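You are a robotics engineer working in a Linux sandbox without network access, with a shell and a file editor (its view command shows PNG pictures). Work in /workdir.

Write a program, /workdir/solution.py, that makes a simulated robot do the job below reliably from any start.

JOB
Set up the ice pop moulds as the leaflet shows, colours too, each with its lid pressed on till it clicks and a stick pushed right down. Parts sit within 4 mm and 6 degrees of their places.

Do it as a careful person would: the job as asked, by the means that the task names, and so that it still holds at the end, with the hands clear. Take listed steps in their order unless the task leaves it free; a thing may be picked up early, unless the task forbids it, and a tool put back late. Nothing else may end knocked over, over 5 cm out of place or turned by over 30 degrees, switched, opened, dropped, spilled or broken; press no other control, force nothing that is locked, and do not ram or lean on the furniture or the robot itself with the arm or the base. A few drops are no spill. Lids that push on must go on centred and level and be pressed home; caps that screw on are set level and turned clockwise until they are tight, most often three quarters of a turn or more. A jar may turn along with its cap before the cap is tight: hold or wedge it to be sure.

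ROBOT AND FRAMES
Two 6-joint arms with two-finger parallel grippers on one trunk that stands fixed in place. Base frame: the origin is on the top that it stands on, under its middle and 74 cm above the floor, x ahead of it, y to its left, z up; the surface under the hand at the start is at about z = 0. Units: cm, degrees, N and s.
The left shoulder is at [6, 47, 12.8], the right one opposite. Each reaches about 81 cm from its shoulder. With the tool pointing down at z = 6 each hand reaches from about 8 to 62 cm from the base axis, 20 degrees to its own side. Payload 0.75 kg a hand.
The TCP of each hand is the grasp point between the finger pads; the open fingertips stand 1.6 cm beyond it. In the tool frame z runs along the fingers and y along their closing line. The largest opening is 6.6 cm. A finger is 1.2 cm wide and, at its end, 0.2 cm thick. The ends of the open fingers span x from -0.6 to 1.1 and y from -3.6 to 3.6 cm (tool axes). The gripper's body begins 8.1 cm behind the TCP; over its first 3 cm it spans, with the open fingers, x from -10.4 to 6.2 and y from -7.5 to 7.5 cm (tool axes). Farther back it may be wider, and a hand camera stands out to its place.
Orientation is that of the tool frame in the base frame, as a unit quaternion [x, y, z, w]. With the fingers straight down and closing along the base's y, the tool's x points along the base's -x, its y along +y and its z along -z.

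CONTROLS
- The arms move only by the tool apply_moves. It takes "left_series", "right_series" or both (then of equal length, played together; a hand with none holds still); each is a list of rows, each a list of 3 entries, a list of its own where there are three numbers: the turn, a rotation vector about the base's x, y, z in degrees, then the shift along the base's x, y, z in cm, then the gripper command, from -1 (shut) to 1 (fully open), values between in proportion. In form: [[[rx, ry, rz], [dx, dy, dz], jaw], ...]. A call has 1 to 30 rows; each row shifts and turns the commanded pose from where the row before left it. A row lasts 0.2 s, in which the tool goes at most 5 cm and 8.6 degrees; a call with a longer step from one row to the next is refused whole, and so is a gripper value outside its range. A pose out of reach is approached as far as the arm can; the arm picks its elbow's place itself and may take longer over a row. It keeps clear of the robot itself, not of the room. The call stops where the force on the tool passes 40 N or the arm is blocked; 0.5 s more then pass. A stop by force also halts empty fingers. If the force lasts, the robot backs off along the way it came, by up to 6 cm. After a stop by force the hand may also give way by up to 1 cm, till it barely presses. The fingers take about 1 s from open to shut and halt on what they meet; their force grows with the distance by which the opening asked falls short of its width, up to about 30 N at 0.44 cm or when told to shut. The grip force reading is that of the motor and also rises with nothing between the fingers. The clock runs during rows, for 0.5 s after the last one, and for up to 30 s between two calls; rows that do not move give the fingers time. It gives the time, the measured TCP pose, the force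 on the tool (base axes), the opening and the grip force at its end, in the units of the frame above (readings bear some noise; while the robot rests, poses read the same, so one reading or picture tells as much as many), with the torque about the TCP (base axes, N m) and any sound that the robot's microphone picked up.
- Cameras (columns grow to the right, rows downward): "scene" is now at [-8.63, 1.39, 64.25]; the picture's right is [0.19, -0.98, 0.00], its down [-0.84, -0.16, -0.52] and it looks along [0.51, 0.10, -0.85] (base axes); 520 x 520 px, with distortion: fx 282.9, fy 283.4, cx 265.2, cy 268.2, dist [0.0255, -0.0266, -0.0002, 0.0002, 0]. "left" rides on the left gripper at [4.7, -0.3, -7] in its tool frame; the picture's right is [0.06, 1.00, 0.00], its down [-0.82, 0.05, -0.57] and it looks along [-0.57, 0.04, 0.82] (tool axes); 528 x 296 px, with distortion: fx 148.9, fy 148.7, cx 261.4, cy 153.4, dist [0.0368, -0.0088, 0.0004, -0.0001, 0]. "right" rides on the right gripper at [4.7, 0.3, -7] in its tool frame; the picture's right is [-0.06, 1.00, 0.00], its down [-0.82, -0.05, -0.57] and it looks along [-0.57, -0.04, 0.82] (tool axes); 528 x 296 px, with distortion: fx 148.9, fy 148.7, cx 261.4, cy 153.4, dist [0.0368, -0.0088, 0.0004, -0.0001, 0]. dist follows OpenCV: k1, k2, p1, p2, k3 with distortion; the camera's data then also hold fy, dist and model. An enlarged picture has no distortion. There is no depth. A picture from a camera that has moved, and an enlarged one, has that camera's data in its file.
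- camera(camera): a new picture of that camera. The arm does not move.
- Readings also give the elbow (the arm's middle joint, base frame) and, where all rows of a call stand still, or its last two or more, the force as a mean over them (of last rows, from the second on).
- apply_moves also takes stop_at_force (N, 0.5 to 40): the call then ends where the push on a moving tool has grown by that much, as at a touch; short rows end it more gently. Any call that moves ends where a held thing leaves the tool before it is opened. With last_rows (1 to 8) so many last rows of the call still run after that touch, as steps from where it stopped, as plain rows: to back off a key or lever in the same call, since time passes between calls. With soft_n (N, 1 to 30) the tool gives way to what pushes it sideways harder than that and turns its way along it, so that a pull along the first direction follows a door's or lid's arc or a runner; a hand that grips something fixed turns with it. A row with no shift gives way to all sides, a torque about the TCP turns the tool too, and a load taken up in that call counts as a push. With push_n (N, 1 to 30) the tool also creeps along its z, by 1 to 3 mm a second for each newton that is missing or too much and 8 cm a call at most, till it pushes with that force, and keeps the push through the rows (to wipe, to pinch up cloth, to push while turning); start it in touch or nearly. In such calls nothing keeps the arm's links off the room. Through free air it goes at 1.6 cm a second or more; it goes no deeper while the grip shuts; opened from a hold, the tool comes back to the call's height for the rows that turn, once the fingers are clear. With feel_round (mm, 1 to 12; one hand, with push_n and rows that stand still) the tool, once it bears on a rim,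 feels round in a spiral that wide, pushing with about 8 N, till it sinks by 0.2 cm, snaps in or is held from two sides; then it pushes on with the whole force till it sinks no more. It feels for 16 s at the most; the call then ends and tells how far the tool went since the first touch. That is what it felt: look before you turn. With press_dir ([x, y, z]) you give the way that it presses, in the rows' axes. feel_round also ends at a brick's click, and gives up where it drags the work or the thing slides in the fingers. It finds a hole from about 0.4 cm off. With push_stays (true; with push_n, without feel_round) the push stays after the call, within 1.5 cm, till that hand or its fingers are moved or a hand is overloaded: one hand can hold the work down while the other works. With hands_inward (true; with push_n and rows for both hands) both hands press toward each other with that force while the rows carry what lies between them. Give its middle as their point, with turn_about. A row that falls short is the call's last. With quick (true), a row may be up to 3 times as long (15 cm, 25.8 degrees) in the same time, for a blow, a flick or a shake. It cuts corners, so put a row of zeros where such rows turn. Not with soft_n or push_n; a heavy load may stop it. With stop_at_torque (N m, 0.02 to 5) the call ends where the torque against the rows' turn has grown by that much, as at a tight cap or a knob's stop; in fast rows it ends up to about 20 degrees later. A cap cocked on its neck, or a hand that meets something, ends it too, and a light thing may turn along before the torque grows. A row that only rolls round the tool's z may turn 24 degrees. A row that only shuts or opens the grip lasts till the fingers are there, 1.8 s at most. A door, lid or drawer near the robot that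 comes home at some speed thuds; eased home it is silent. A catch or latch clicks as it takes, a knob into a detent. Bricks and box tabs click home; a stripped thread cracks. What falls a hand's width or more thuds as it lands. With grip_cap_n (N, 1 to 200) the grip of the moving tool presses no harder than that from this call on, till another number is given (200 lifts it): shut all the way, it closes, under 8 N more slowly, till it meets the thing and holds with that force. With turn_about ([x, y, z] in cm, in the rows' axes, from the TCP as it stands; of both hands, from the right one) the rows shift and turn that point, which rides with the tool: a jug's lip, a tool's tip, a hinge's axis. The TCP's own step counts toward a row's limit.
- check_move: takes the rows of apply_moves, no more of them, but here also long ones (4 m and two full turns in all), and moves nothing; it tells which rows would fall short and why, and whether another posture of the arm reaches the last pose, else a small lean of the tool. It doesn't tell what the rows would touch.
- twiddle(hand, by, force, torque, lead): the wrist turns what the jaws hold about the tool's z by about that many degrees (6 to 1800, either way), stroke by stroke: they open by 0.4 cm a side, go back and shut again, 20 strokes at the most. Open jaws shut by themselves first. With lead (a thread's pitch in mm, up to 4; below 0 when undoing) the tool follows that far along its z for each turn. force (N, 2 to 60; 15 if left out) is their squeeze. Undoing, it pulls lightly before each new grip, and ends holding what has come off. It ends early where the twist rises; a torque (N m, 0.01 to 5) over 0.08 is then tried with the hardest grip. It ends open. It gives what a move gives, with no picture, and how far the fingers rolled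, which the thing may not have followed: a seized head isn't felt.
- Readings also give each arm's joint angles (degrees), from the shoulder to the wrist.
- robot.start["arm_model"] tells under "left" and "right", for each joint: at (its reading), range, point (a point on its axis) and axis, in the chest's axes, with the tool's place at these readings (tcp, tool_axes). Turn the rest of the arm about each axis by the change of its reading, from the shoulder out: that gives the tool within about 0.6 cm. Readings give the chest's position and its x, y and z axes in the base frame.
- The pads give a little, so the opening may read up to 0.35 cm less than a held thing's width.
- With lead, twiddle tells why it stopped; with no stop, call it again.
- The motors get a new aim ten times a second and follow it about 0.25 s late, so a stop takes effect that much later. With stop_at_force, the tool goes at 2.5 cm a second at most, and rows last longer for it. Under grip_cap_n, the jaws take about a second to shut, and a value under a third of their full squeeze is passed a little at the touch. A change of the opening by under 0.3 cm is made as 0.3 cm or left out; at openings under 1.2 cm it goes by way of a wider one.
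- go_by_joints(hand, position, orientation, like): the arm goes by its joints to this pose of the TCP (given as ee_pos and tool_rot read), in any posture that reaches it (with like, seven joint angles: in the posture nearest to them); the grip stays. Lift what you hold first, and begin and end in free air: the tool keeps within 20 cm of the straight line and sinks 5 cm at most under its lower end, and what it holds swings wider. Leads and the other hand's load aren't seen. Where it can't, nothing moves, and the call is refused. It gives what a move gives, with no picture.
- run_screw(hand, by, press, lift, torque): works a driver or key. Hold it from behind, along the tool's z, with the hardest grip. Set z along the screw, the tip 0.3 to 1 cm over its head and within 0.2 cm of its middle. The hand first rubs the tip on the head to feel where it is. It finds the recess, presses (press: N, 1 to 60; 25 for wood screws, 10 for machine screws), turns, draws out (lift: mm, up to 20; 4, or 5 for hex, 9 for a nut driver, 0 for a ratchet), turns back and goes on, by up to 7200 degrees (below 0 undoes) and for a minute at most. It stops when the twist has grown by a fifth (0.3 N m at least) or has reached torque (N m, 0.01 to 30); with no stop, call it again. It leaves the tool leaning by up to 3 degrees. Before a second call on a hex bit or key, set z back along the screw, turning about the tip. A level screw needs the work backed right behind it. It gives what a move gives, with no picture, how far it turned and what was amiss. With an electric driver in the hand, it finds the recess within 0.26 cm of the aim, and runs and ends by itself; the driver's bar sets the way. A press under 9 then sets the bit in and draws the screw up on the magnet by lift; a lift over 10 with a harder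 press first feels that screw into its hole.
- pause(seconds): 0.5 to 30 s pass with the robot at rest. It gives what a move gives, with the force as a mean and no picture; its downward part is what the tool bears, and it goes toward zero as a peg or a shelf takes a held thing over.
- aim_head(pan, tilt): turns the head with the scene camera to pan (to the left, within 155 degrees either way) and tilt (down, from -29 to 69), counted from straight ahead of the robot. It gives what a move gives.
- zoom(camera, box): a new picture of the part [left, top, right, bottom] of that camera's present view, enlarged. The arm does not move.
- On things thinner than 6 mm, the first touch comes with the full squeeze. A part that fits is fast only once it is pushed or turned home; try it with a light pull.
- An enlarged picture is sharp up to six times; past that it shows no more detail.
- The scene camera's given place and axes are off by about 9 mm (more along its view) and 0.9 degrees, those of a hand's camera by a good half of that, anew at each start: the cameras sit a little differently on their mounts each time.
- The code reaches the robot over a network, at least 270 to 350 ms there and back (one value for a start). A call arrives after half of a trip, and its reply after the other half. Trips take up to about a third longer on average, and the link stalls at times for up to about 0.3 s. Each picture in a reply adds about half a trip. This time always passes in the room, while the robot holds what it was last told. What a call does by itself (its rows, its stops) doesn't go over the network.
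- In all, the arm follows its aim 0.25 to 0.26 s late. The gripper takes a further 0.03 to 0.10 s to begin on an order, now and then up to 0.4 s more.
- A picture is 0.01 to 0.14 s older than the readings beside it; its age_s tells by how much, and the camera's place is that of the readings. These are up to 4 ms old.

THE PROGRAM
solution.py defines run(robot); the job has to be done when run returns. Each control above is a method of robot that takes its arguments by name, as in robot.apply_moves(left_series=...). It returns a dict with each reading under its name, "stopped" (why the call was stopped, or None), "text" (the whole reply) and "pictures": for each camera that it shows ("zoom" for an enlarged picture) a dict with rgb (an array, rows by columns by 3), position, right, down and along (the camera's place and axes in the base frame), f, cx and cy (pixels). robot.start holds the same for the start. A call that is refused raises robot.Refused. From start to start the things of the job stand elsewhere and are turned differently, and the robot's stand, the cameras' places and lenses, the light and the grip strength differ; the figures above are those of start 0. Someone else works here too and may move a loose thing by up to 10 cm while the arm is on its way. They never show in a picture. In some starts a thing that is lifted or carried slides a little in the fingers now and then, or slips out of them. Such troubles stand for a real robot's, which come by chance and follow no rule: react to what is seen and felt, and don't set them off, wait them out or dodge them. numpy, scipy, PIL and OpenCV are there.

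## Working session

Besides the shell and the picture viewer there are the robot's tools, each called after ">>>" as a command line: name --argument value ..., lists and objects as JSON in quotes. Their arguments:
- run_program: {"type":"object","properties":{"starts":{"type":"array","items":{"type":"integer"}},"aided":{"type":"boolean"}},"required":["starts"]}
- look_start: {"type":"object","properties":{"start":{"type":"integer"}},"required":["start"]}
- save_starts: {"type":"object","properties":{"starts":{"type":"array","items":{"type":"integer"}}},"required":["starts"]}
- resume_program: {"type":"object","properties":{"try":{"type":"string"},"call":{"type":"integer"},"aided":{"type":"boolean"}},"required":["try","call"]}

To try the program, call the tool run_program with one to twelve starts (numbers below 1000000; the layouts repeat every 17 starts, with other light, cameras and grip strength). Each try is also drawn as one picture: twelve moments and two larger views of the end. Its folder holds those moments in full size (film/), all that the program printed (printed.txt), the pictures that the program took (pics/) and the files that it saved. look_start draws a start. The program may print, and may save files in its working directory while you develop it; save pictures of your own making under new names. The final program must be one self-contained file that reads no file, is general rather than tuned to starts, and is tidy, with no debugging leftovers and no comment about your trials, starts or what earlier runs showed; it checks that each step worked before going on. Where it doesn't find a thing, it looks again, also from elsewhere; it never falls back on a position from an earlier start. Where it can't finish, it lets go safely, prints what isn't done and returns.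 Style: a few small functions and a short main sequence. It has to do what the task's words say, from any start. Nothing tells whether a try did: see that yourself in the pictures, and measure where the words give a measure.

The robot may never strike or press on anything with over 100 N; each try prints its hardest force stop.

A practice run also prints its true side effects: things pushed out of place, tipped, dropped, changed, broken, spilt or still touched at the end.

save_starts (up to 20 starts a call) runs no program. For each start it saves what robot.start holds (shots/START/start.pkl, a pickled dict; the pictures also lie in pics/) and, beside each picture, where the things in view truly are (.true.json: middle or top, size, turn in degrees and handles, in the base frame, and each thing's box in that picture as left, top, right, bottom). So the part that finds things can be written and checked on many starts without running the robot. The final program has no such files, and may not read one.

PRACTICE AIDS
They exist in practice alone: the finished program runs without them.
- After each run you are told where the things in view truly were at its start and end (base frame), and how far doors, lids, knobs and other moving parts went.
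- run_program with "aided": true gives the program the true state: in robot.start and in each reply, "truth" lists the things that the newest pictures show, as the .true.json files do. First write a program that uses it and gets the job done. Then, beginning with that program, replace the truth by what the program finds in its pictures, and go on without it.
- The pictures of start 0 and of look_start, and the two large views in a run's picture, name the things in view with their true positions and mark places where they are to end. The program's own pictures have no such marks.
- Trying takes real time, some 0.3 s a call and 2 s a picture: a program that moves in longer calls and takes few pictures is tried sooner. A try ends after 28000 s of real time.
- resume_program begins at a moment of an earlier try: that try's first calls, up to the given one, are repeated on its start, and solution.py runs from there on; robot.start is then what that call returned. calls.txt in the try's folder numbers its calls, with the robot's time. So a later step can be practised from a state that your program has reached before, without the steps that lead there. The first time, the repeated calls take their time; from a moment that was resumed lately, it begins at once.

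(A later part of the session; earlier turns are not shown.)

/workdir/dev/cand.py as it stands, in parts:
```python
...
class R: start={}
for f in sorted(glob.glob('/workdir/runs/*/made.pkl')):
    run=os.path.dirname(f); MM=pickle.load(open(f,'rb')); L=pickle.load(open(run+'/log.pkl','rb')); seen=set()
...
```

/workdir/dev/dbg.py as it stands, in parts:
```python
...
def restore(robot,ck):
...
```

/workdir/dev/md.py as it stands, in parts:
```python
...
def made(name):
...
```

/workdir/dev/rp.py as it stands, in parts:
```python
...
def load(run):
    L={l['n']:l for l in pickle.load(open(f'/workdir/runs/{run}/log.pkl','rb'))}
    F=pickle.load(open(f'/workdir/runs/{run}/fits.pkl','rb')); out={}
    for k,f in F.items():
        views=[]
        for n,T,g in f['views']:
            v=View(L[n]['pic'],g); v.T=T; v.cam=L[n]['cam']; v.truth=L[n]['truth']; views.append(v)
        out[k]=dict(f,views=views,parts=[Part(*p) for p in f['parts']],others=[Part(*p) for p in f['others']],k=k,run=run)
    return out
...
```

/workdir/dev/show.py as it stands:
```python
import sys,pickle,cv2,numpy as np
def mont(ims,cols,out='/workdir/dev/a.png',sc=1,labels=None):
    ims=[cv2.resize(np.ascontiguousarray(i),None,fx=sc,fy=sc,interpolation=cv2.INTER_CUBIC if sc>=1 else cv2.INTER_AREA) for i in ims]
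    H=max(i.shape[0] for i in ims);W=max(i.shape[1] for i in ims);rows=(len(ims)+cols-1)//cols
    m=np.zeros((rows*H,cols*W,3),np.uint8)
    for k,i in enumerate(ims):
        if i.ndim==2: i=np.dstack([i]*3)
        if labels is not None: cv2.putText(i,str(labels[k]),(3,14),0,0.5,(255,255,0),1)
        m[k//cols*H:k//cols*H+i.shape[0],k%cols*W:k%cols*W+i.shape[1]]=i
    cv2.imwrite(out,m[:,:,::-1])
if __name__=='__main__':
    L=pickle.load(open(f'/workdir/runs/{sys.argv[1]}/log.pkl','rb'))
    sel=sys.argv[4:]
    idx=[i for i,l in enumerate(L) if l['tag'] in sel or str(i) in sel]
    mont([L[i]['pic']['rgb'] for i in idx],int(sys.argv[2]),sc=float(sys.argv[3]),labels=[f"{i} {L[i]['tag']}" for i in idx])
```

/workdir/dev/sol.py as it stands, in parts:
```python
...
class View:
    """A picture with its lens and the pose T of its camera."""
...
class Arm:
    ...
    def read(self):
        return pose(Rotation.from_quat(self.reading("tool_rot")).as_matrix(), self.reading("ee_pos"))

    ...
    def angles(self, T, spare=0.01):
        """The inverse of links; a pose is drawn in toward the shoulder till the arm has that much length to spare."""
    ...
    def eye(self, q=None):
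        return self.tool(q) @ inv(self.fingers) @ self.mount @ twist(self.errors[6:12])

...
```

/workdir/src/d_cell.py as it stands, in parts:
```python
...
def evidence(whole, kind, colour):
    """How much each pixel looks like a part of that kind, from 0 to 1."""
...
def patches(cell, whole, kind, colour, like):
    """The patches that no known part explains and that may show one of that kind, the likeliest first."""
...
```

View /workdir/dev/a.png

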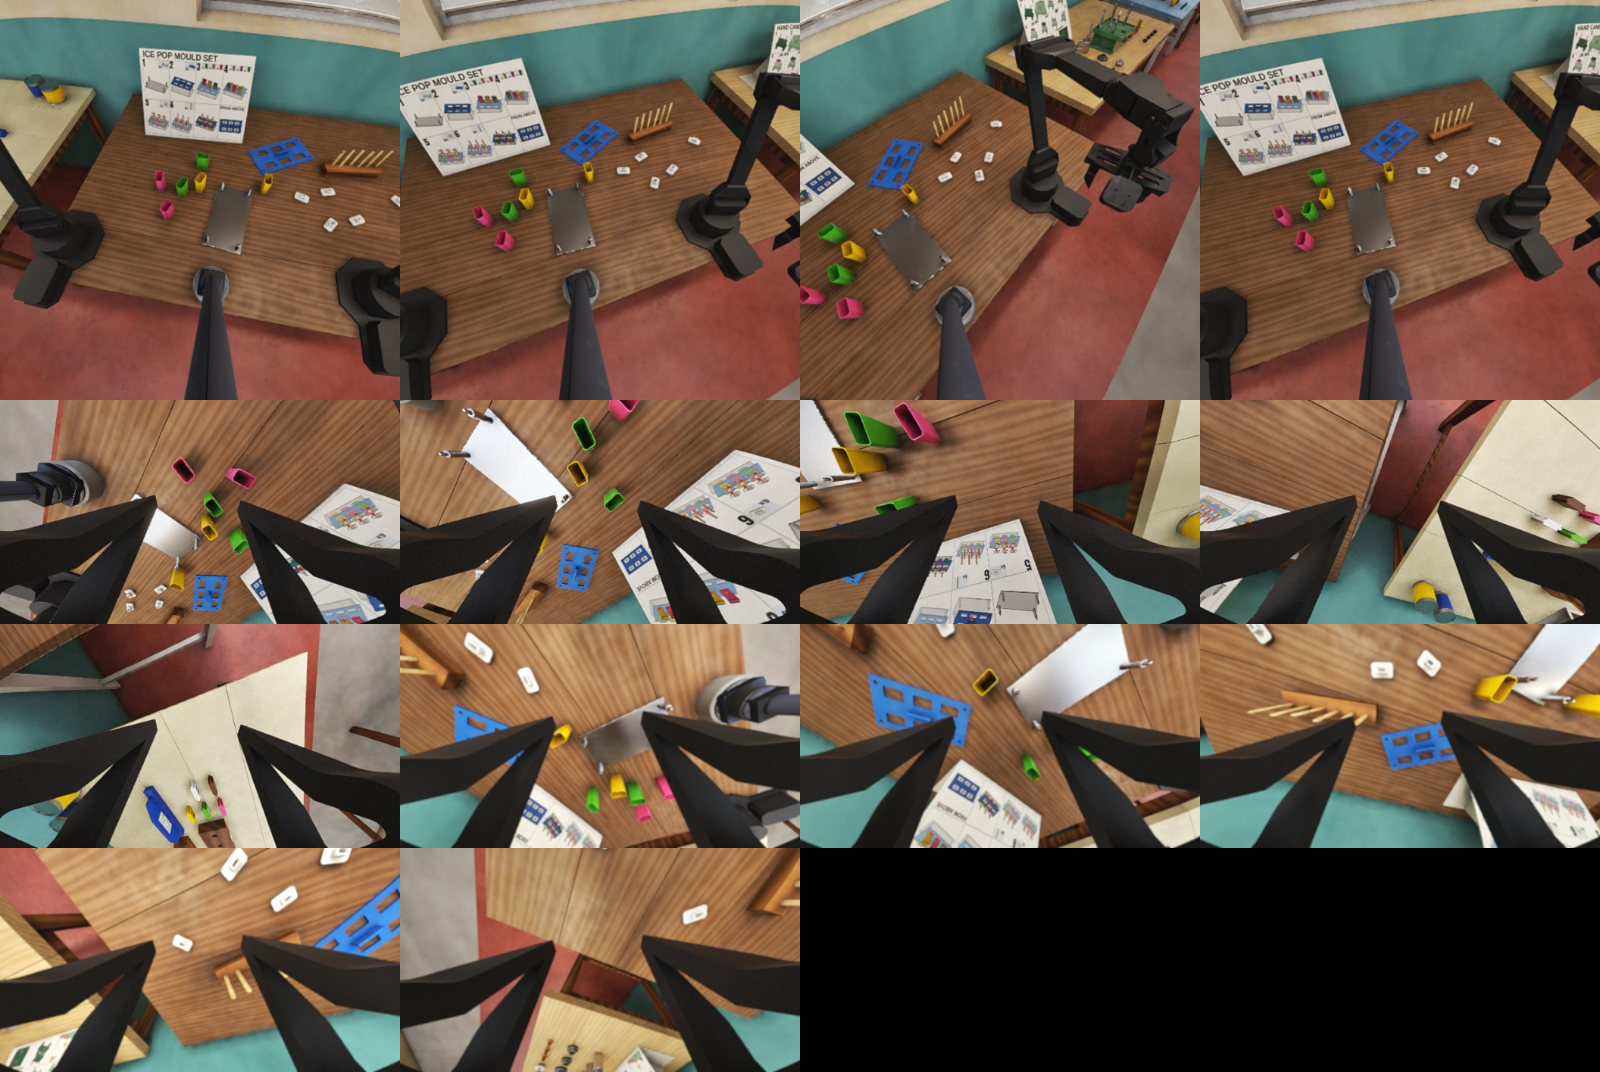

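```bash
cd /workdir/dev; cat > t.py <<'E'
from rp import *
class R: start={}
run='/workdir/runs/037_start526'
L=pickle.load(open(run+'/log.pkl','rb')); M=pickle.load(open(run+'/made.pkl','rb'))[0]; cell=restore(R,M['ck']); out=[]
for l in L:
    if l['box'] is None and l['n'] in (89,107,143,156,192,201):
        arm=cell.arms[l['cam']=='right']; w=View(l['pic'],cell.gains[l['cam']],l['cam']); w.T=arm.eye(arm.angles(w.read@inv(arm.mount)))
        like=evidence(w,'lid','white'); im=np.clip(w.rgb,0,255).astype(np.uint8).copy()
        for px,(a,b,c,d) in patches(cell,w,'lid','white',like): cv2.rectangle(im,(a-2,b-2),(a+c+2,b+d+2),(255,0,255),2)
        out.append(im)
run='/workdir/runs/037_start531'
out2=[cv2.resize(cv2.imread(f'{run}/m{k:02d}.jpg')[:,:,::-1],(1584,296)) for k in (2,)]
cv2.imwrite('a.png',np.vstack([np.hstack(out[:3]),np.hstack(out[3:])]+out2)[:,:,::-1])
E
python3 t.py
```

```text
(no output)
```

View /workdir/dev/a.png

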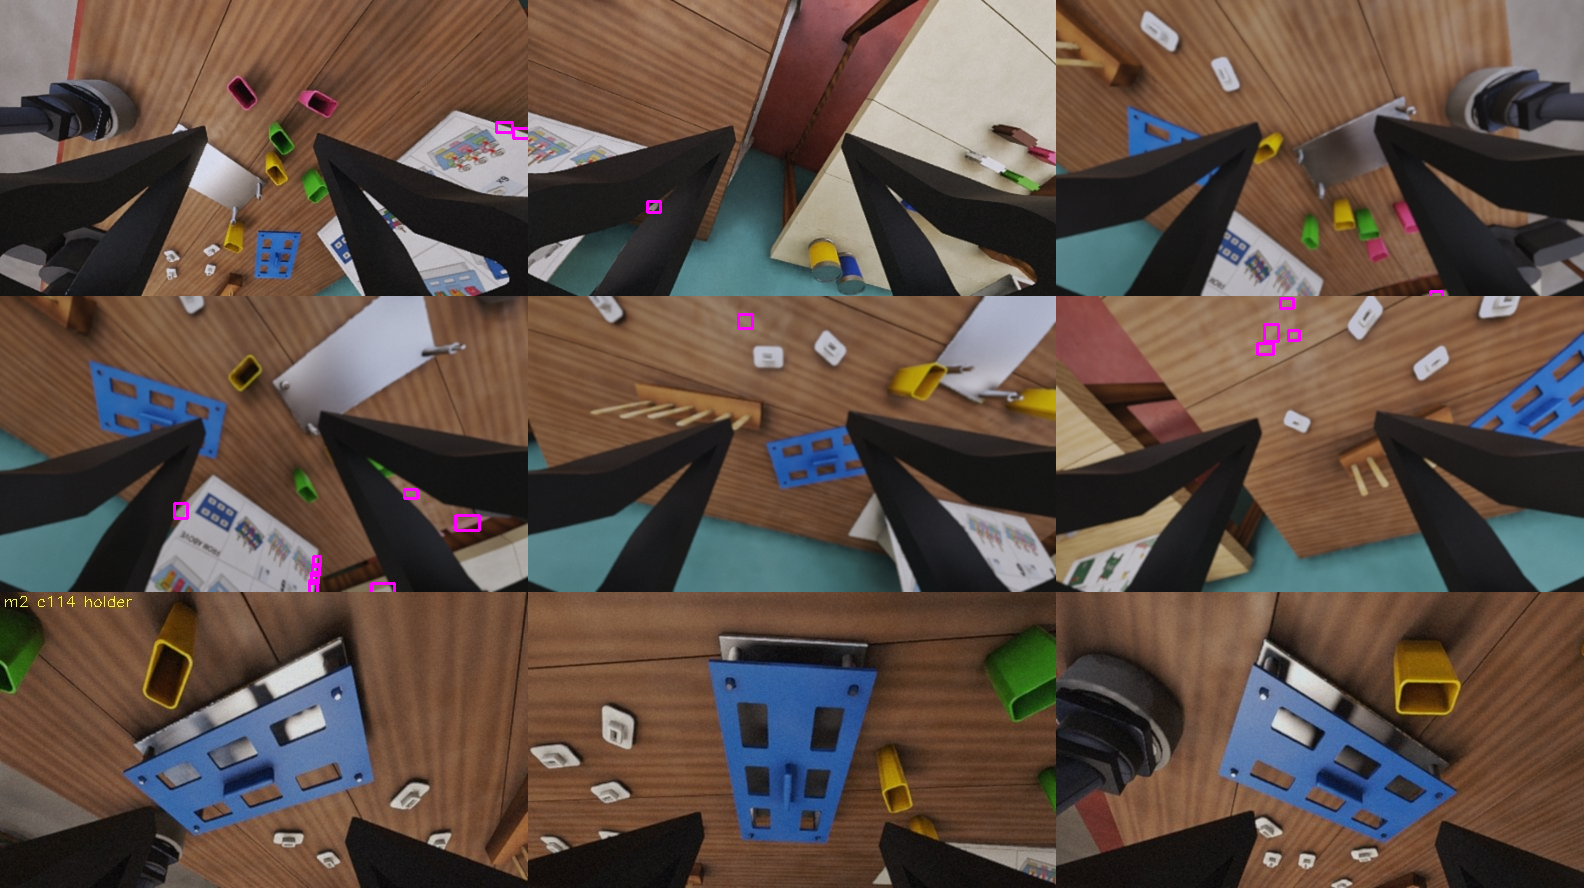

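```bash
cd /workdir; ls; ls src dev; wc -l src/*.py; cat dev/build.sh dev/final.sh
```

```text
__pycache__
bak
dev
pics
runs
shots
solution.py
src
start0
dev:
a.png
b.png
b0.py
base0.py
build.sh
cal.pkl
cal1.py
cal2.py
cal3.py
cal4.py
cand.py
ckp.py
dbg.py
df.py
dimfit.py
e2.py
e3.py
e4.py
e5.py
e6.py
e7.py
e8.py
e9.py
ed.py
ent.py
fake.py
fin.py
final.sh
fm.py
g1.py
g2.py
g3.py
g4.py
lf.py
lids.py
lint.py
m0.png
m1.png
mapcheck.py
mc.py
mc2.py
md.py
mont.py
mv.py
mvs.py
p.py
reach.py
resume.py
rp.py
s1.py
s10.py
s11.py
s12.py
s13.py
s14.py
s15.py
s16.py
s17.py
s18.py
s2.py
s3.py
s4.py
s5.py
s6.py
s7.py
s8.py
s9.py
short.py
show.py
sol.py
sol021.py
sv.py
t.py
t1.py
t2.py
t3.py
t4.py
t5.py
t6.py
t7.py
t8.py
t9.py
tr.py
u1.py
u2.py
vis.py

src:
a_geom.py
b_shapes.py
c_vision.py
d_cell.py
e_arm.py
f_travel.py
g_plan.py
h_hands.py
i_job.py
   77 src/a_geom.py
  128 src/b_shapes.py
  230 src/c_vision.py
  219 src/d_cell.py
  193 src/e_arm.py
  161 src/f_travel.py
  216 src/g_plan.py
  295 src/h_hands.py
  302 src/i_job.py
 1821 total
#!/bin/bash
# build.sh extra...: all of src plus development files
cd /workdir; cat src/*.py > dev/sol.py; for f in "$@"; do cat dev/$f >> dev/sol.py; done; cp dev/sol.py solution.py; python3 -m py_compile solution.py && wc -l solution.py
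#!/bin/bash
# the finished program, without development lines
cd /workdir; cat src/*.py | grep -v '#D$' > solution.py; python3 -m py_compile solution.py && wc -l solution.py && python3 dev/lint.py solution.py
```

```bash
cd /workdir; cat src/a_*.py src/b_*.py src/c_*.py
```

```text
"""Sets up the ice pop moulds: holder on the stand, moulds as the leaflet shows, lids, sticks.

Lengths are in cm and angles in degrees.  Poses are 4x4 matrices in the table's frame.
Things are found by fitting the outlines of their shapes to the pictures.
"""
import collections
import contextlib
import copy
import functools
import itertools

import cv2
import numpy as np
from numpy.linalg import inv, norm
from scipy.ndimage import gaussian_filter1d
from scipy.optimize import least_squares
from scipy.spatial.transform import Rotation

cv2.setNumThreads(1)


# ---------------------------------------------------------------- geometry

def pose(rotation=np.eye(3), position=(0, 0, 0)):
    T = np.eye(4)
    T[:3, :3], T[:3, 3] = rotation, position
    return T


def shift(x=0, y=0, z=0):
    return pose(position=(x, y, z))


def turn(axis, angle):
    i, j = {"x": (1, 2), "y": (2, 0), "z": (0, 1)}[axis]
    T = np.eye(4)
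    T[i, i] = T[j, j] = np.cos(np.radians(angle))
    T[j, i] = np.sin(np.radians(angle))
    T[i, j] = -T[j, i]
    return T


def twist(x):
    """The pose of a shift x[:3] and a rotation vector x[3:]."""
    return pose(Rotation.from_rotvec(x[3:], degrees=True).as_matrix(), x[:3])


def untwist(T):
    return np.r_[T[:3, 3], Rotation.from_matrix(T[:3, :3]).as_rotvec(degrees=True)]


def gap(A, B):
    """Distance and angle between two poses."""
    x = untwist(inv(A) @ B)
    return norm(x[:3]), norm(x[3:])


def put(T, points):
    return np.asarray(points, float) @ T[:3, :3].T + T[:3, 3]


def unit(v):
    return v / np.maximum(norm(v, axis=-1, keepdims=True), 1e-9)


def ramp(x, zero, one):
    return np.clip((x - zero) / (one - zero), 0, 1)


def heading(T):
    return np.degrees(np.arctan2(T[1, 0], T[0, 0]))


def upright(T, z=0):
    return shift(T[0, 3], T[1, 3], z) @ turn("z", heading(T))


# ---------------------------------------------------------------- shapes

def ring(length, width, radius, z, centre=(0, 0)):
    """The corners of a level rectangle with rounded corners."""
    steps = np.linspace(0, 90, 4) if radius else np.zeros(1)
    t = np.radians(np.add.outer([0, 90, 180, 270], steps).ravel())
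    sx, sy = np.repeat([[1, -1, -1, 1], [1, 1, -1, -1]], len(steps), axis=1)
    return np.c_[centre[0] + sx * (length / 2 - radius) + radius * np.cos(t),
                 centre[1] + sy * (width / 2 - radius) + radius * np.sin(t), np.full(len(t), z)]


def prism(length, width, radius, low, high, centre=(0, 0)):
    return np.array([ring(length, width, radius, z, centre) for z in (low, high)])


def edges_of(solid):
    """The lower, upper and side edges of a solid, each as start, end and the normals of its faces."""
    low, high = solid
    up = np.tile(unit(np.cross(low[1] - low[0], low[2] - low[1])), (len(low), 1))
    side = unit(np.cross(np.roll(low, -1, 0) - low, high - low))
    return [np.stack([low, np.roll(low, -1, 0), side, -up], 1),
            np.stack([high, np.roll(high, -1, 0), side, up], 1),
            np.stack([low, high, side, np.roll(side, 1, 0)], 1)]


class Shape:
    """Convex solids with the origin under their middle, x along their length and z up."""

    def __init__(self, solids, edges=None, frame=np.eye(4)):
        self.frame, self.boxes = frame, np.array([[s.min((0, 1)), s.max((0, 1))] for s in solids])
        self.solids = [put(frame, s.reshape(-1, 3)) for s in solids]
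        self.edges = np.concatenate(edges or [e for s in solids for e in edges_of(put(frame, s))])
        self.corners = np.concatenate(self.solids)
        self.middle = (self.corners.min(0) + self.corners.max(0)) / 2
        self.radius = norm(self.corners - self.middle, axis=1).max()


def holder_shape():
    plate = prism(24, 13, 0, 0, 0.4)
    holes = [prism(4.54, 2.64, 0.3, 0, 0.4, c) for c in SLOTS] + [prism(0.82, 0.82, 0.27, 0, 0.4, c) for c in POSTS]
    rims = [edges_of(h)[1] * np.array([1, 1, -1, 1])[:, None] for h in holes]
    return Shape([plate, prism(5.6, 0.8, 0, 0.4, 2.4)], [edges_of(plate)[1]] + rims)


def stand_shape():
    plate = prism(24, 13, 0, 0, 0.42)
    posts = [prism(1.2, 1.2, 0.59, 0.42, SHOULDER, c) for c in POSTS]
    pins = [prism(0.6, 0.6, 0.29, SHOULDER, 6.1, c) for c in POSTS]
    return Shape([plate] + posts + pins, [edges_of(plate)[1]] + [edges_of(p)[2] for p in posts])


def lid_shape(detailed):
    flange, boss = prism(4.86, 2.98, 0.67, PLUG, PLUG + 0.18), prism(2.15, 1.3, 0.3, PLUG + 0.18, 2.1)
    return Shape([flange, boss, prism(3.6, 1.77, 0.2, 0, PLUG)], None if detailed else edges_of(flange))


def fingers_shape():
    finger = np.array([ring(1.59, 0.8, 0, 0, (0.135, 3.7)), ring(1.2, 0.2, 0, TIP, (0, 3.4))])
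    pair = [finger, (finger * [1, -1, 1])[:, ::-1]]
    return Shape(pair, [e for s in pair for e in edges_of(s)[1:]])


def stick_solid(low, x=0):
    t = np.radians(np.linspace(0, 90, 4))
    end = np.c_[0.15 + 0.35 * np.cos(t), STICK - 0.35 + 0.35 * np.sin(t)]
    foot = [[-0.5, low], [0.5, low]] if low else np.r_[end * [-1, -1], end[::-1] * [1, -1]] + [0, STICK]
    face = np.r_[end, end[::-1] * [-1, 1], foot]
    return np.array([np.c_[face[:, 0] + x, np.full(len(face), y), face[:, 1]] for y in (0.1, -0.1)])


def row_shape(places):
    return Shape([stick_solid(RACK_DEPTH, x) + [0, 0, RACK_FLOOR] for x in places])


SLOTS = [(x, y) for y in (3.4, -3.4) for x in (-6.8, 0, 6.8)]
POSTS = [(x, y) for y in (5, -5) for x in (-10.6, 10.6)]
FLOOR, SHOULDER, MOULD, STICK, PLUG, TIP = 0.8, 5.0, 7.2, 11.4, 0.7, 1.6
RACK_FLOOR, RACK_DEPTH, PITCH = 0.6, 2.4, 3.4
RACK_SLOTS = [PITCH * (i - 2.5) for i in range(6)]
CUP = np.array([ring(4.04, 2.13, 0.6, 0.3), ring(4.5, 2.6, 0.58, MOULD)])
SHEET = turn("x", 60) @ shift(y=15)
SHAPES = {
    "stand": stand_shape(),
    "holder": holder_shape(),
    "mould": Shape([CUP]),
    "covered": Shape([CUP], edges_of(CUP)[:1]),
    "lid": lid_shape(False),
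    "fallen lid": lid_shape(True),
    "stick": Shape([stick_solid(0)]),
    "row": row_shape(RACK_SLOTS),
    "rack": Shape([prism(21, 5, 0, 0, 3)]),
    "leaflet": Shape([prism(42, 30, 0, -0.05, 0.05)], frame=SHEET),
    "fingers": fingers_shape(),
    "pole": Shape([prism(4.5, 4.5, 0, 0, 70), prism(9, 9, 0, -1, 3)], frame=turn("y", -10)),
    "foot": Shape([prism(19, 19, 0, 0, 2.5), prism(13, 13, 0, 0, 15), prism(18, 12, 0, 0, 7, (-12, 0))]),
}


class Part:
    """seat is where it has been seen to sit, and home where it was taken from the table.
    A part astray may lie anyhow; depth is how far it has to be lifted to come free."""

    def __init__(self, kind, colour, T, shape=None, depth=0):
        self.kind, self.colour, self.T, self.shape = kind, colour, T, shape or SHAPES[kind]
        self.seat, self.home, self.astray, self.depth, self.view = None, None, False, depth, None

    def at(self, T):
        moved = copy.copy(self)
        moved.T = T
        return moved

    @property
    def middle(self):
        return put(self.T, self.shape.middle)

    @property
    def stands(self):
        return self.T[2, 2] > 0.7

    def __str__(self):
        return f"{self.colour} {self.kind}"


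def corners(*parts, margin=0):
    points = np.concatenate([put(p.T, p.shape.corners) for p in parts])
    return np.r_[points - margin, points + margin]


# ---------------------------------------------------------------- pictures

HUES = {"blue": (215, 16, 32, 0.25, 0.5), "pink": (341, 12, 26, 0.3, 0.5), "green": (110, 28, 55, 0.25, 0.5),
        "yellow": (46, 9, 18, 0.6, 0.78), "wood": (38, 6, 14, 0.2, 0.32), "brown": (22, 12, 18, 0.25, 0.35)}
COLOURS, BACKDROPS = ("pink", "green", "yellow"), ("brown", "blue", "white", "black")
OPPONENTS = np.float32([[0.33, 2, 0.8], [0.33, -2, 0.8], [0.33, 0, -1.6]])  # brightness, red - green, yellow - blue


def likeness(rgb, colour):
    """How well each pixel has the colour, from 0 to 1."""
    h, s, v = cv2.split(cv2.cvtColor(rgb / 255, cv2.COLOR_RGB2HSV))
    if colour in ("white", "steel"):
        return ramp(s, 0.38, 0.22) * ramp(v, 0.14, 0.26)
    if colour == "black":
        return ramp(v, 0.3, 0.17) * ramp(s * v, 0.09, 0.05)
    hue, near, far, pale, full = HUES[colour]
    if colour == "wood":
        h = h + 3 * ramp(v, 0.55, 0.75)
    match = ramp(abs((h - hue + 180) % 360 - 180), far, near) * ramp(s, pale, full) * ramp(v, 0.04, 0.12)
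    return match * ramp(s, 0.85, 0.72) if colour == "wood" else match


def white_balance(picture):
    """The gains that give the table top its usual tint and brightness."""
    view = View(picture, np.ones(3, np.float32))
    u = view.pixels(np.mgrid[8:56, -40:41, 0:1].reshape(3, -1).T)
    column, row = u[view.shows(u)].astype(int).T
    samples = view.rgb[row, column][None]
    samples = samples[likeness(samples, "brown") > 0.5]
    usual = np.float32([120, 82, 58])
    return usual / np.median(samples, axis=0) if len(samples) > 100 else np.ones(3, np.float32)


class View:
    """A picture with its lens and the pose T of its camera."""

    def __init__(self, picture, gains, camera=None):
        self.rgb, self.camera = picture["rgb"] * gains, camera
        self.size = np.array(self.rgb.shape[1::-1])
        self.focal = np.array([picture["f"], picture.get("fy", picture["f"])])
        self.centre = np.array([picture["cx"], picture["cy"]])
        self.dist = picture.get("dist", np.zeros(5))
        u, _, v = np.linalg.svd(np.array([picture["right"], picture["down"], picture["along"]]).T)
        self.T = self.read = pose(u @ v, picture["position"])

    def pixels(self, points):
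        Q = put(inv(self.T), points)
        x = Q[..., :2] / np.maximum(Q[..., 2:], 0.1)
        r2 = np.minimum((x * x).sum(-1, keepdims=True), 5)
        k1, k2, p1, p2 = self.dist[:4]
        x = x * (1 + k1 * r2 + k2 * r2 * r2 + 2 * (x @ [p2, p1])[..., None]) + r2 * [p2, p1]
        return x * self.focal + self.centre

    def rays(self, pixels):
        x = (np.asarray(pixels) - self.centre) / self.focal
        r2 = (x * x).sum(-1, keepdims=True)
        return unit(np.concatenate([x, 1 + self.dist[0] * r2 + self.dist[1] * r2 * r2], -1) @ self.T[:3, :3].T)

    def ground(self, pixel, z):
        """The point at height z that the pixel shows."""
        ray = self.rays(pixel)
        return self.T[:3, 3] + ray * (z - self.T[2, 3]) / min(ray[2], -0.02)

    def shows(self, pixels, border=4):
        return (pixels > border).all(-1) & (pixels < self.size - 1 - border).all(-1)

    def paint(self, part, image, value, scale=1, origin=0):
        for solid in part.shape.solids:
            points = ((self.pixels(put(part.T, solid)) + 0.5) * scale - 0.5 - origin) * 16
            cv2.fillConvexPoly(image, cv2.convexHull(np.clip(points, -1e5, 1e5).astype(np.int32)), value, shift=4)
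        return image


def hidden(eye, points, others, margin=0.1):
    """Which points lie behind or in one of the other parts."""
    blocked = np.zeros(len(points), bool)
    for other in others:
        back = inv(other.T @ other.shape.frame)
        start, rays = put(back, eye), put(back, points) - put(back, eye)
        t = (other.shape.boxes + [[-margin], [margin]] - start)[:, :, None] / (rays + 1e-9)
        enter, leave = t.min(1).max(-1), t.max(1).min(-1)
        blocked |= ((enter < leave) & (leave > 0) & (enter < 1 - 4.5 * max(margin, 0) / norm(rays, axis=1))).any(0)
    return blocked


def outline(view, part, others=(), count=260):
    """Visible points of the part's silhouette, with their pixels and outward directions in the picture."""
    A, B = put(part.T, part.shape.edges[:, 0]), put(part.T, part.shape.edges[:, 1])
    N1, N2 = part.shape.edges[:, 2] @ part.T[:3, :3].T, part.shape.edges[:, 3] @ part.T[:3, :3].T
    eye, along = view.T[:3, 3], view.T[:3, 2]
    ahead = np.maximum(A @ along, B @ along) > eye @ along + 1
    keep = ahead & (((eye - A) * N1).sum(1) * ((eye - A) * N2).sum(1) < 0)
    A, B, N = A[keep], B[keep], (N1 + N2)[keep]
    lengths = np.minimum(norm(view.pixels(A) - view.pixels(B), axis=1), 800)
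    ends = np.cumsum(lengths)
    t = np.arange(1, lengths.sum(), 2.5)
    i = np.searchsorted(ends, t)
    P = B[i] + (A[i] - B[i]) * ((ends[i] - t) / lengths[i])[:, None]
    keep = np.flatnonzero(view.shows(view.pixels(P)) & ((P - eye) @ along > 1))
    keep = keep[np.linspace(0, len(keep), min(len(keep), count), endpoint=False).astype(int)]
    keep = keep[~hidden(eye, P[keep], [o for o in others if o is not part])]
    if part.shape is SHAPES["fallen lid"]:
        keep = keep[~hidden(eye, P[keep], [part], -0.06)]
    P, run, N = P[keep], unit(B - A)[i[keep]], N[i[keep]]
    out = unit(np.cross(P - eye, run))
    out *= np.sign((out * N).sum(1))[:, None]
    u = view.pixels(P)
    d = unit(view.pixels(P + 0.01 * run) - u)[:, ::-1] * [1, -1]
    return P, u, d * np.sign((d * (view.pixels(P + 0.01 * out) - u)).sum(1))[:, None]


def find_edges(view, u, d, colour, reach):
    """The offsets along d of the likeliest edges, their weights, and where the robot is not in the way."""
    t = np.arange(-reach - 4, reach + 5)
    line, across = u[:, None] + d[:, None] * t[:, None], d[:, None, ::-1] * [1, -1]
    profile = sum(cv2.remap(view.rgb, (line + k * across).astype(np.float32), None, cv2.INTER_LINEAR,
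                            borderMode=cv2.BORDER_REPLICATE) for k in (-2, -1, 0, 1, 2)) / 5
    like, dark = likeness(profile, colour), likeness(profile, "black") * (colour != "black") > 0.6
    if colour in COLOURS:  # the moulds are glossy and take on the tints of what is round them
        like = np.maximum(like, 0.8 * (1 - np.maximum.reduce([likeness(profile, c) for c in BACKDROPS])))
    inside = np.maximum(like[:, 1:-7], (like[:, :-8] + like[:, 2:-6]) / 2)
    contrast = inside - (like[:, 6:-2] + like[:, 7:-1] + like[:, 8:]) / 3
    slope = norm(gaussian_filter1d(profile @ OPPONENTS, 0.9, axis=1, order=1), axis=2)
    before, peak, after = slope[:, 3:-5], slope[:, 4:-4], slope[:, 5:-3]
    sharpness = peak / (gaussian_filter1d(profile.mean(2), 2, axis=1)[:, 4:-4] + 25)
    weight = ramp(sharpness, 0.015, 0.05) * (0.5 + 0.5 * ramp(contrast, 0, 0.6))
    weight *= (peak >= before) * (peak > after) * ~(dark[:, 8:] & (contrast < 0.3))
    offset = t[4:-4] + np.clip((after - before) / (2 * (2 * peak - before - after) + 1e-6), -0.5, 0.5)
    best = np.argsort(-weight * (1 + sharpness), axis=1)[:, :5]
    free = ~(dark[:, reach] | dark[:, reach + 8])
    return np.take_along_axis(offset, best, 1), np.take_along_axis(weight, best, 1), free


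def edge_data(views, parts, others, frame, reach):
    """The edges near all outline points, and how these points move in the pictures with the frame."""
    data = [(np.zeros((0, 6)), np.zeros((0, 5)), np.zeros((0, 5)), np.zeros(0, bool))]
    for view, part in itertools.product(views, parts):
        P, u, d = outline(view, part, others + parts)
        if len(P):
            axes = frame[:3, :3].T[:, None]
            steps = np.r_[axes + 0 * P, np.radians(np.cross(axes, P - frame[:3, 3]))]
            J = ((view.pixels(P + 1e-3 * steps) - u) * d).sum(-1).T * 1e3
            data.append((J, *find_edges(view, u, d, part.colour, reach)))
    return [np.concatenate(column) for column in zip(*data)]


Fit = collections.namedtuple("Fit", "motion share count visible spread")


def fit(views, parts, pivot, sigma, reaches, others=()):
    """The motion of the parts, about the pivot and of about the size sigma, that lays their outlines on the pictures;
    the share and the number of the visible outline points that then lie on an edge; the motion's covariance."""
    x, sigma, others = np.zeros(6), np.array(sigma) + 1e-6, [o for o in others if o not in parts]
    play = 2 if parts[0].kind == "row" else 1  # its sticks lean a little, each in its own way
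    starts = np.r_[np.zeros((1, 6)), np.random.default_rng(0).normal(size=(23, 6)) * sigma]
    for reach in reaches:
        frame = pivot @ twist(x)
        moved = [p.at(frame @ inv(pivot) @ p.T) for p in parts]
        J, offsets, weights, free = edge_data(views, moved, others, frame, reach)
        steps = starts * min(1, 0.4 * reach / max(np.sqrt(((starts @ J.T) ** 2).sum() / (24 * len(J) + 1)), 1))
        for scale in np.geomspace(0.3 * reach + 0.5, 0.02 * reach + 0.9 * play, 7):
            pull = weights ** 2 * np.exp(-0.5 * ((offsets - (steps @ J.T)[..., None]) / scale) ** 2)
            pull /= (pull.sum(-1, keepdims=True) + 0.1) * (2 + 0.2 * reach) ** 2
            H = (J.T * pull.sum(-1)[:, None]) @ J + np.diag(sigma ** -2)
            steps = np.linalg.solve(H, ((pull * offsets).sum(-1) @ J - x / sigma ** 2)[..., None])[..., 0]
        misses = (offsets - (steps @ J.T)[..., None]) / (1.5 * scale)
        support = (weights * np.exp(-0.5 * misses ** 4)).max(-1, initial=0)
        best = np.argmax(support.sum(1) - 0.004 * len(J) * (((x + steps) / sigma) ** 2).sum(1))
        x, support = untwist(twist(x) @ twist(steps[best])), support[best]
    visible = (free | (support > 0.3)).sum()
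    return Fit(pivot @ twist(x) @ inv(pivot), support.sum() / max(visible, 1), support.sum(), visible, inv(H[best]))


def track(views, parts, sigma, others=(), pivot=None, least=0.55):
    """Moves the parts, which may be off by about sigma, to where the pictures show them; tells whether they do."""
    pivot = parts[0].T if pivot is None else pivot
    reaches = [int(r * min(views[0].focal[0], 700) / 300 + 2) for r in (20, 12, 6, 2)]
    best, rng = Fit(np.eye(4), 0, 0, 0, None), np.random.default_rng(0)
    for spread in [0] + [1.5] * 4 + [2.5] * 6:
        nudge = pivot @ twist(rng.normal(size=6) * sigma * spread) @ inv(pivot)
        moved = [p.at(nudge @ p.T) for p in parts]
        found = fit(views, moved, nudge @ pivot, sigma, reaches, [o for o in others if o not in parts])
        if found.count >= max(20, 1.1 * best.count) and found.share > best.share + 0.1:
            best = found._replace(motion=found.motion @ nudge)
        if best.share > 0.7:
            break
    for part in parts if best.share >= least else ():
        part.T = best.motion @ part.T
    return best.share >= least


def explained(view, parts, colour):
    """Where known parts may give the picture that colour; the seated ones can have others lying on them."""
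    mask = np.zeros(view.rgb.shape[:2], np.uint8)
    for part in sorted(parts, key=lambda p: (p.kind != "stand", not p.seat, corners(p)[:, 2].max())):
        view.paint(part, mask, int(part.colour == colour or not (part.seat or part.kind == "rack")))
    return mask


def scan(view, guesses, radius, known):
    """Slides each guess's silhouette over the picture; gives its best score, and the pixel of its middle there."""
    kind, colour = guesses[0].kind, guesses[0].colour
    outer = 2 * guesses[0].shape.radius * view.focal[0] / norm(guesses[0].middle - view.T[:3, 3])
    scale = min(1, {"row": 200, "stick": 110}.get(kind, 55) / outer)
    like, behind = likeness(view.rgb, colour), likeness(view.rgb, "black")
    for part in known:
        view.paint(part, behind, 1)
    gain = np.where(explained(view, known, colour), np.float32(-0.3), 2 * like - 1 + 0.6 * (1 - like) * behind)
    pad, r = 400, int(radius * scale) + 1
    gain = np.pad(cv2.resize(gain, None, fx=scale, fy=scale, interpolation=cv2.INTER_AREA), pad, constant_values=-0.3)
    scores, pixels = np.full(len(guesses), -1e6), view.pixels([part.middle for part in guesses])
    for i, part in enumerate(guesses):
        u = view.pixels(put(part.T, part.shape.corners)) * scale
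        low, high = np.floor(u.min(0)).astype(int) - 3, np.ceil(u.max(0)).astype(int) + 3
        if min(low) - r >= -pad and (high + r + pad <= gain.shape[::-1]).all():
            mask = view.paint(part, np.zeros((high - low)[::-1], np.float32), 1, scale, low)
            mask -= 0.4 * (cv2.dilate(mask, np.ones((5, 5))) - mask)
            window = gain[pad + low[1] - r:pad + high[1] + r, pad + low[0] - r:pad + high[0] + r]
            _, scores[i], _, where = cv2.minMaxLoc(cv2.matchTemplate(window, mask, cv2.TM_CCORR))
            pixels[i] += (np.array(where) - r) / scale
    return scores, pixels


def blobs(mask, least):
    """The middles and extents of the mask's patches, the largest first."""
    _, _, stats, middles = cv2.connectedComponentsWithStats(mask.astype(np.uint8))
    order = 1 + np.argsort(-stats[1:, 4])
    return [(middles[i], stats[i, :4]) for i in order if stats[i, 4] >= least]
```

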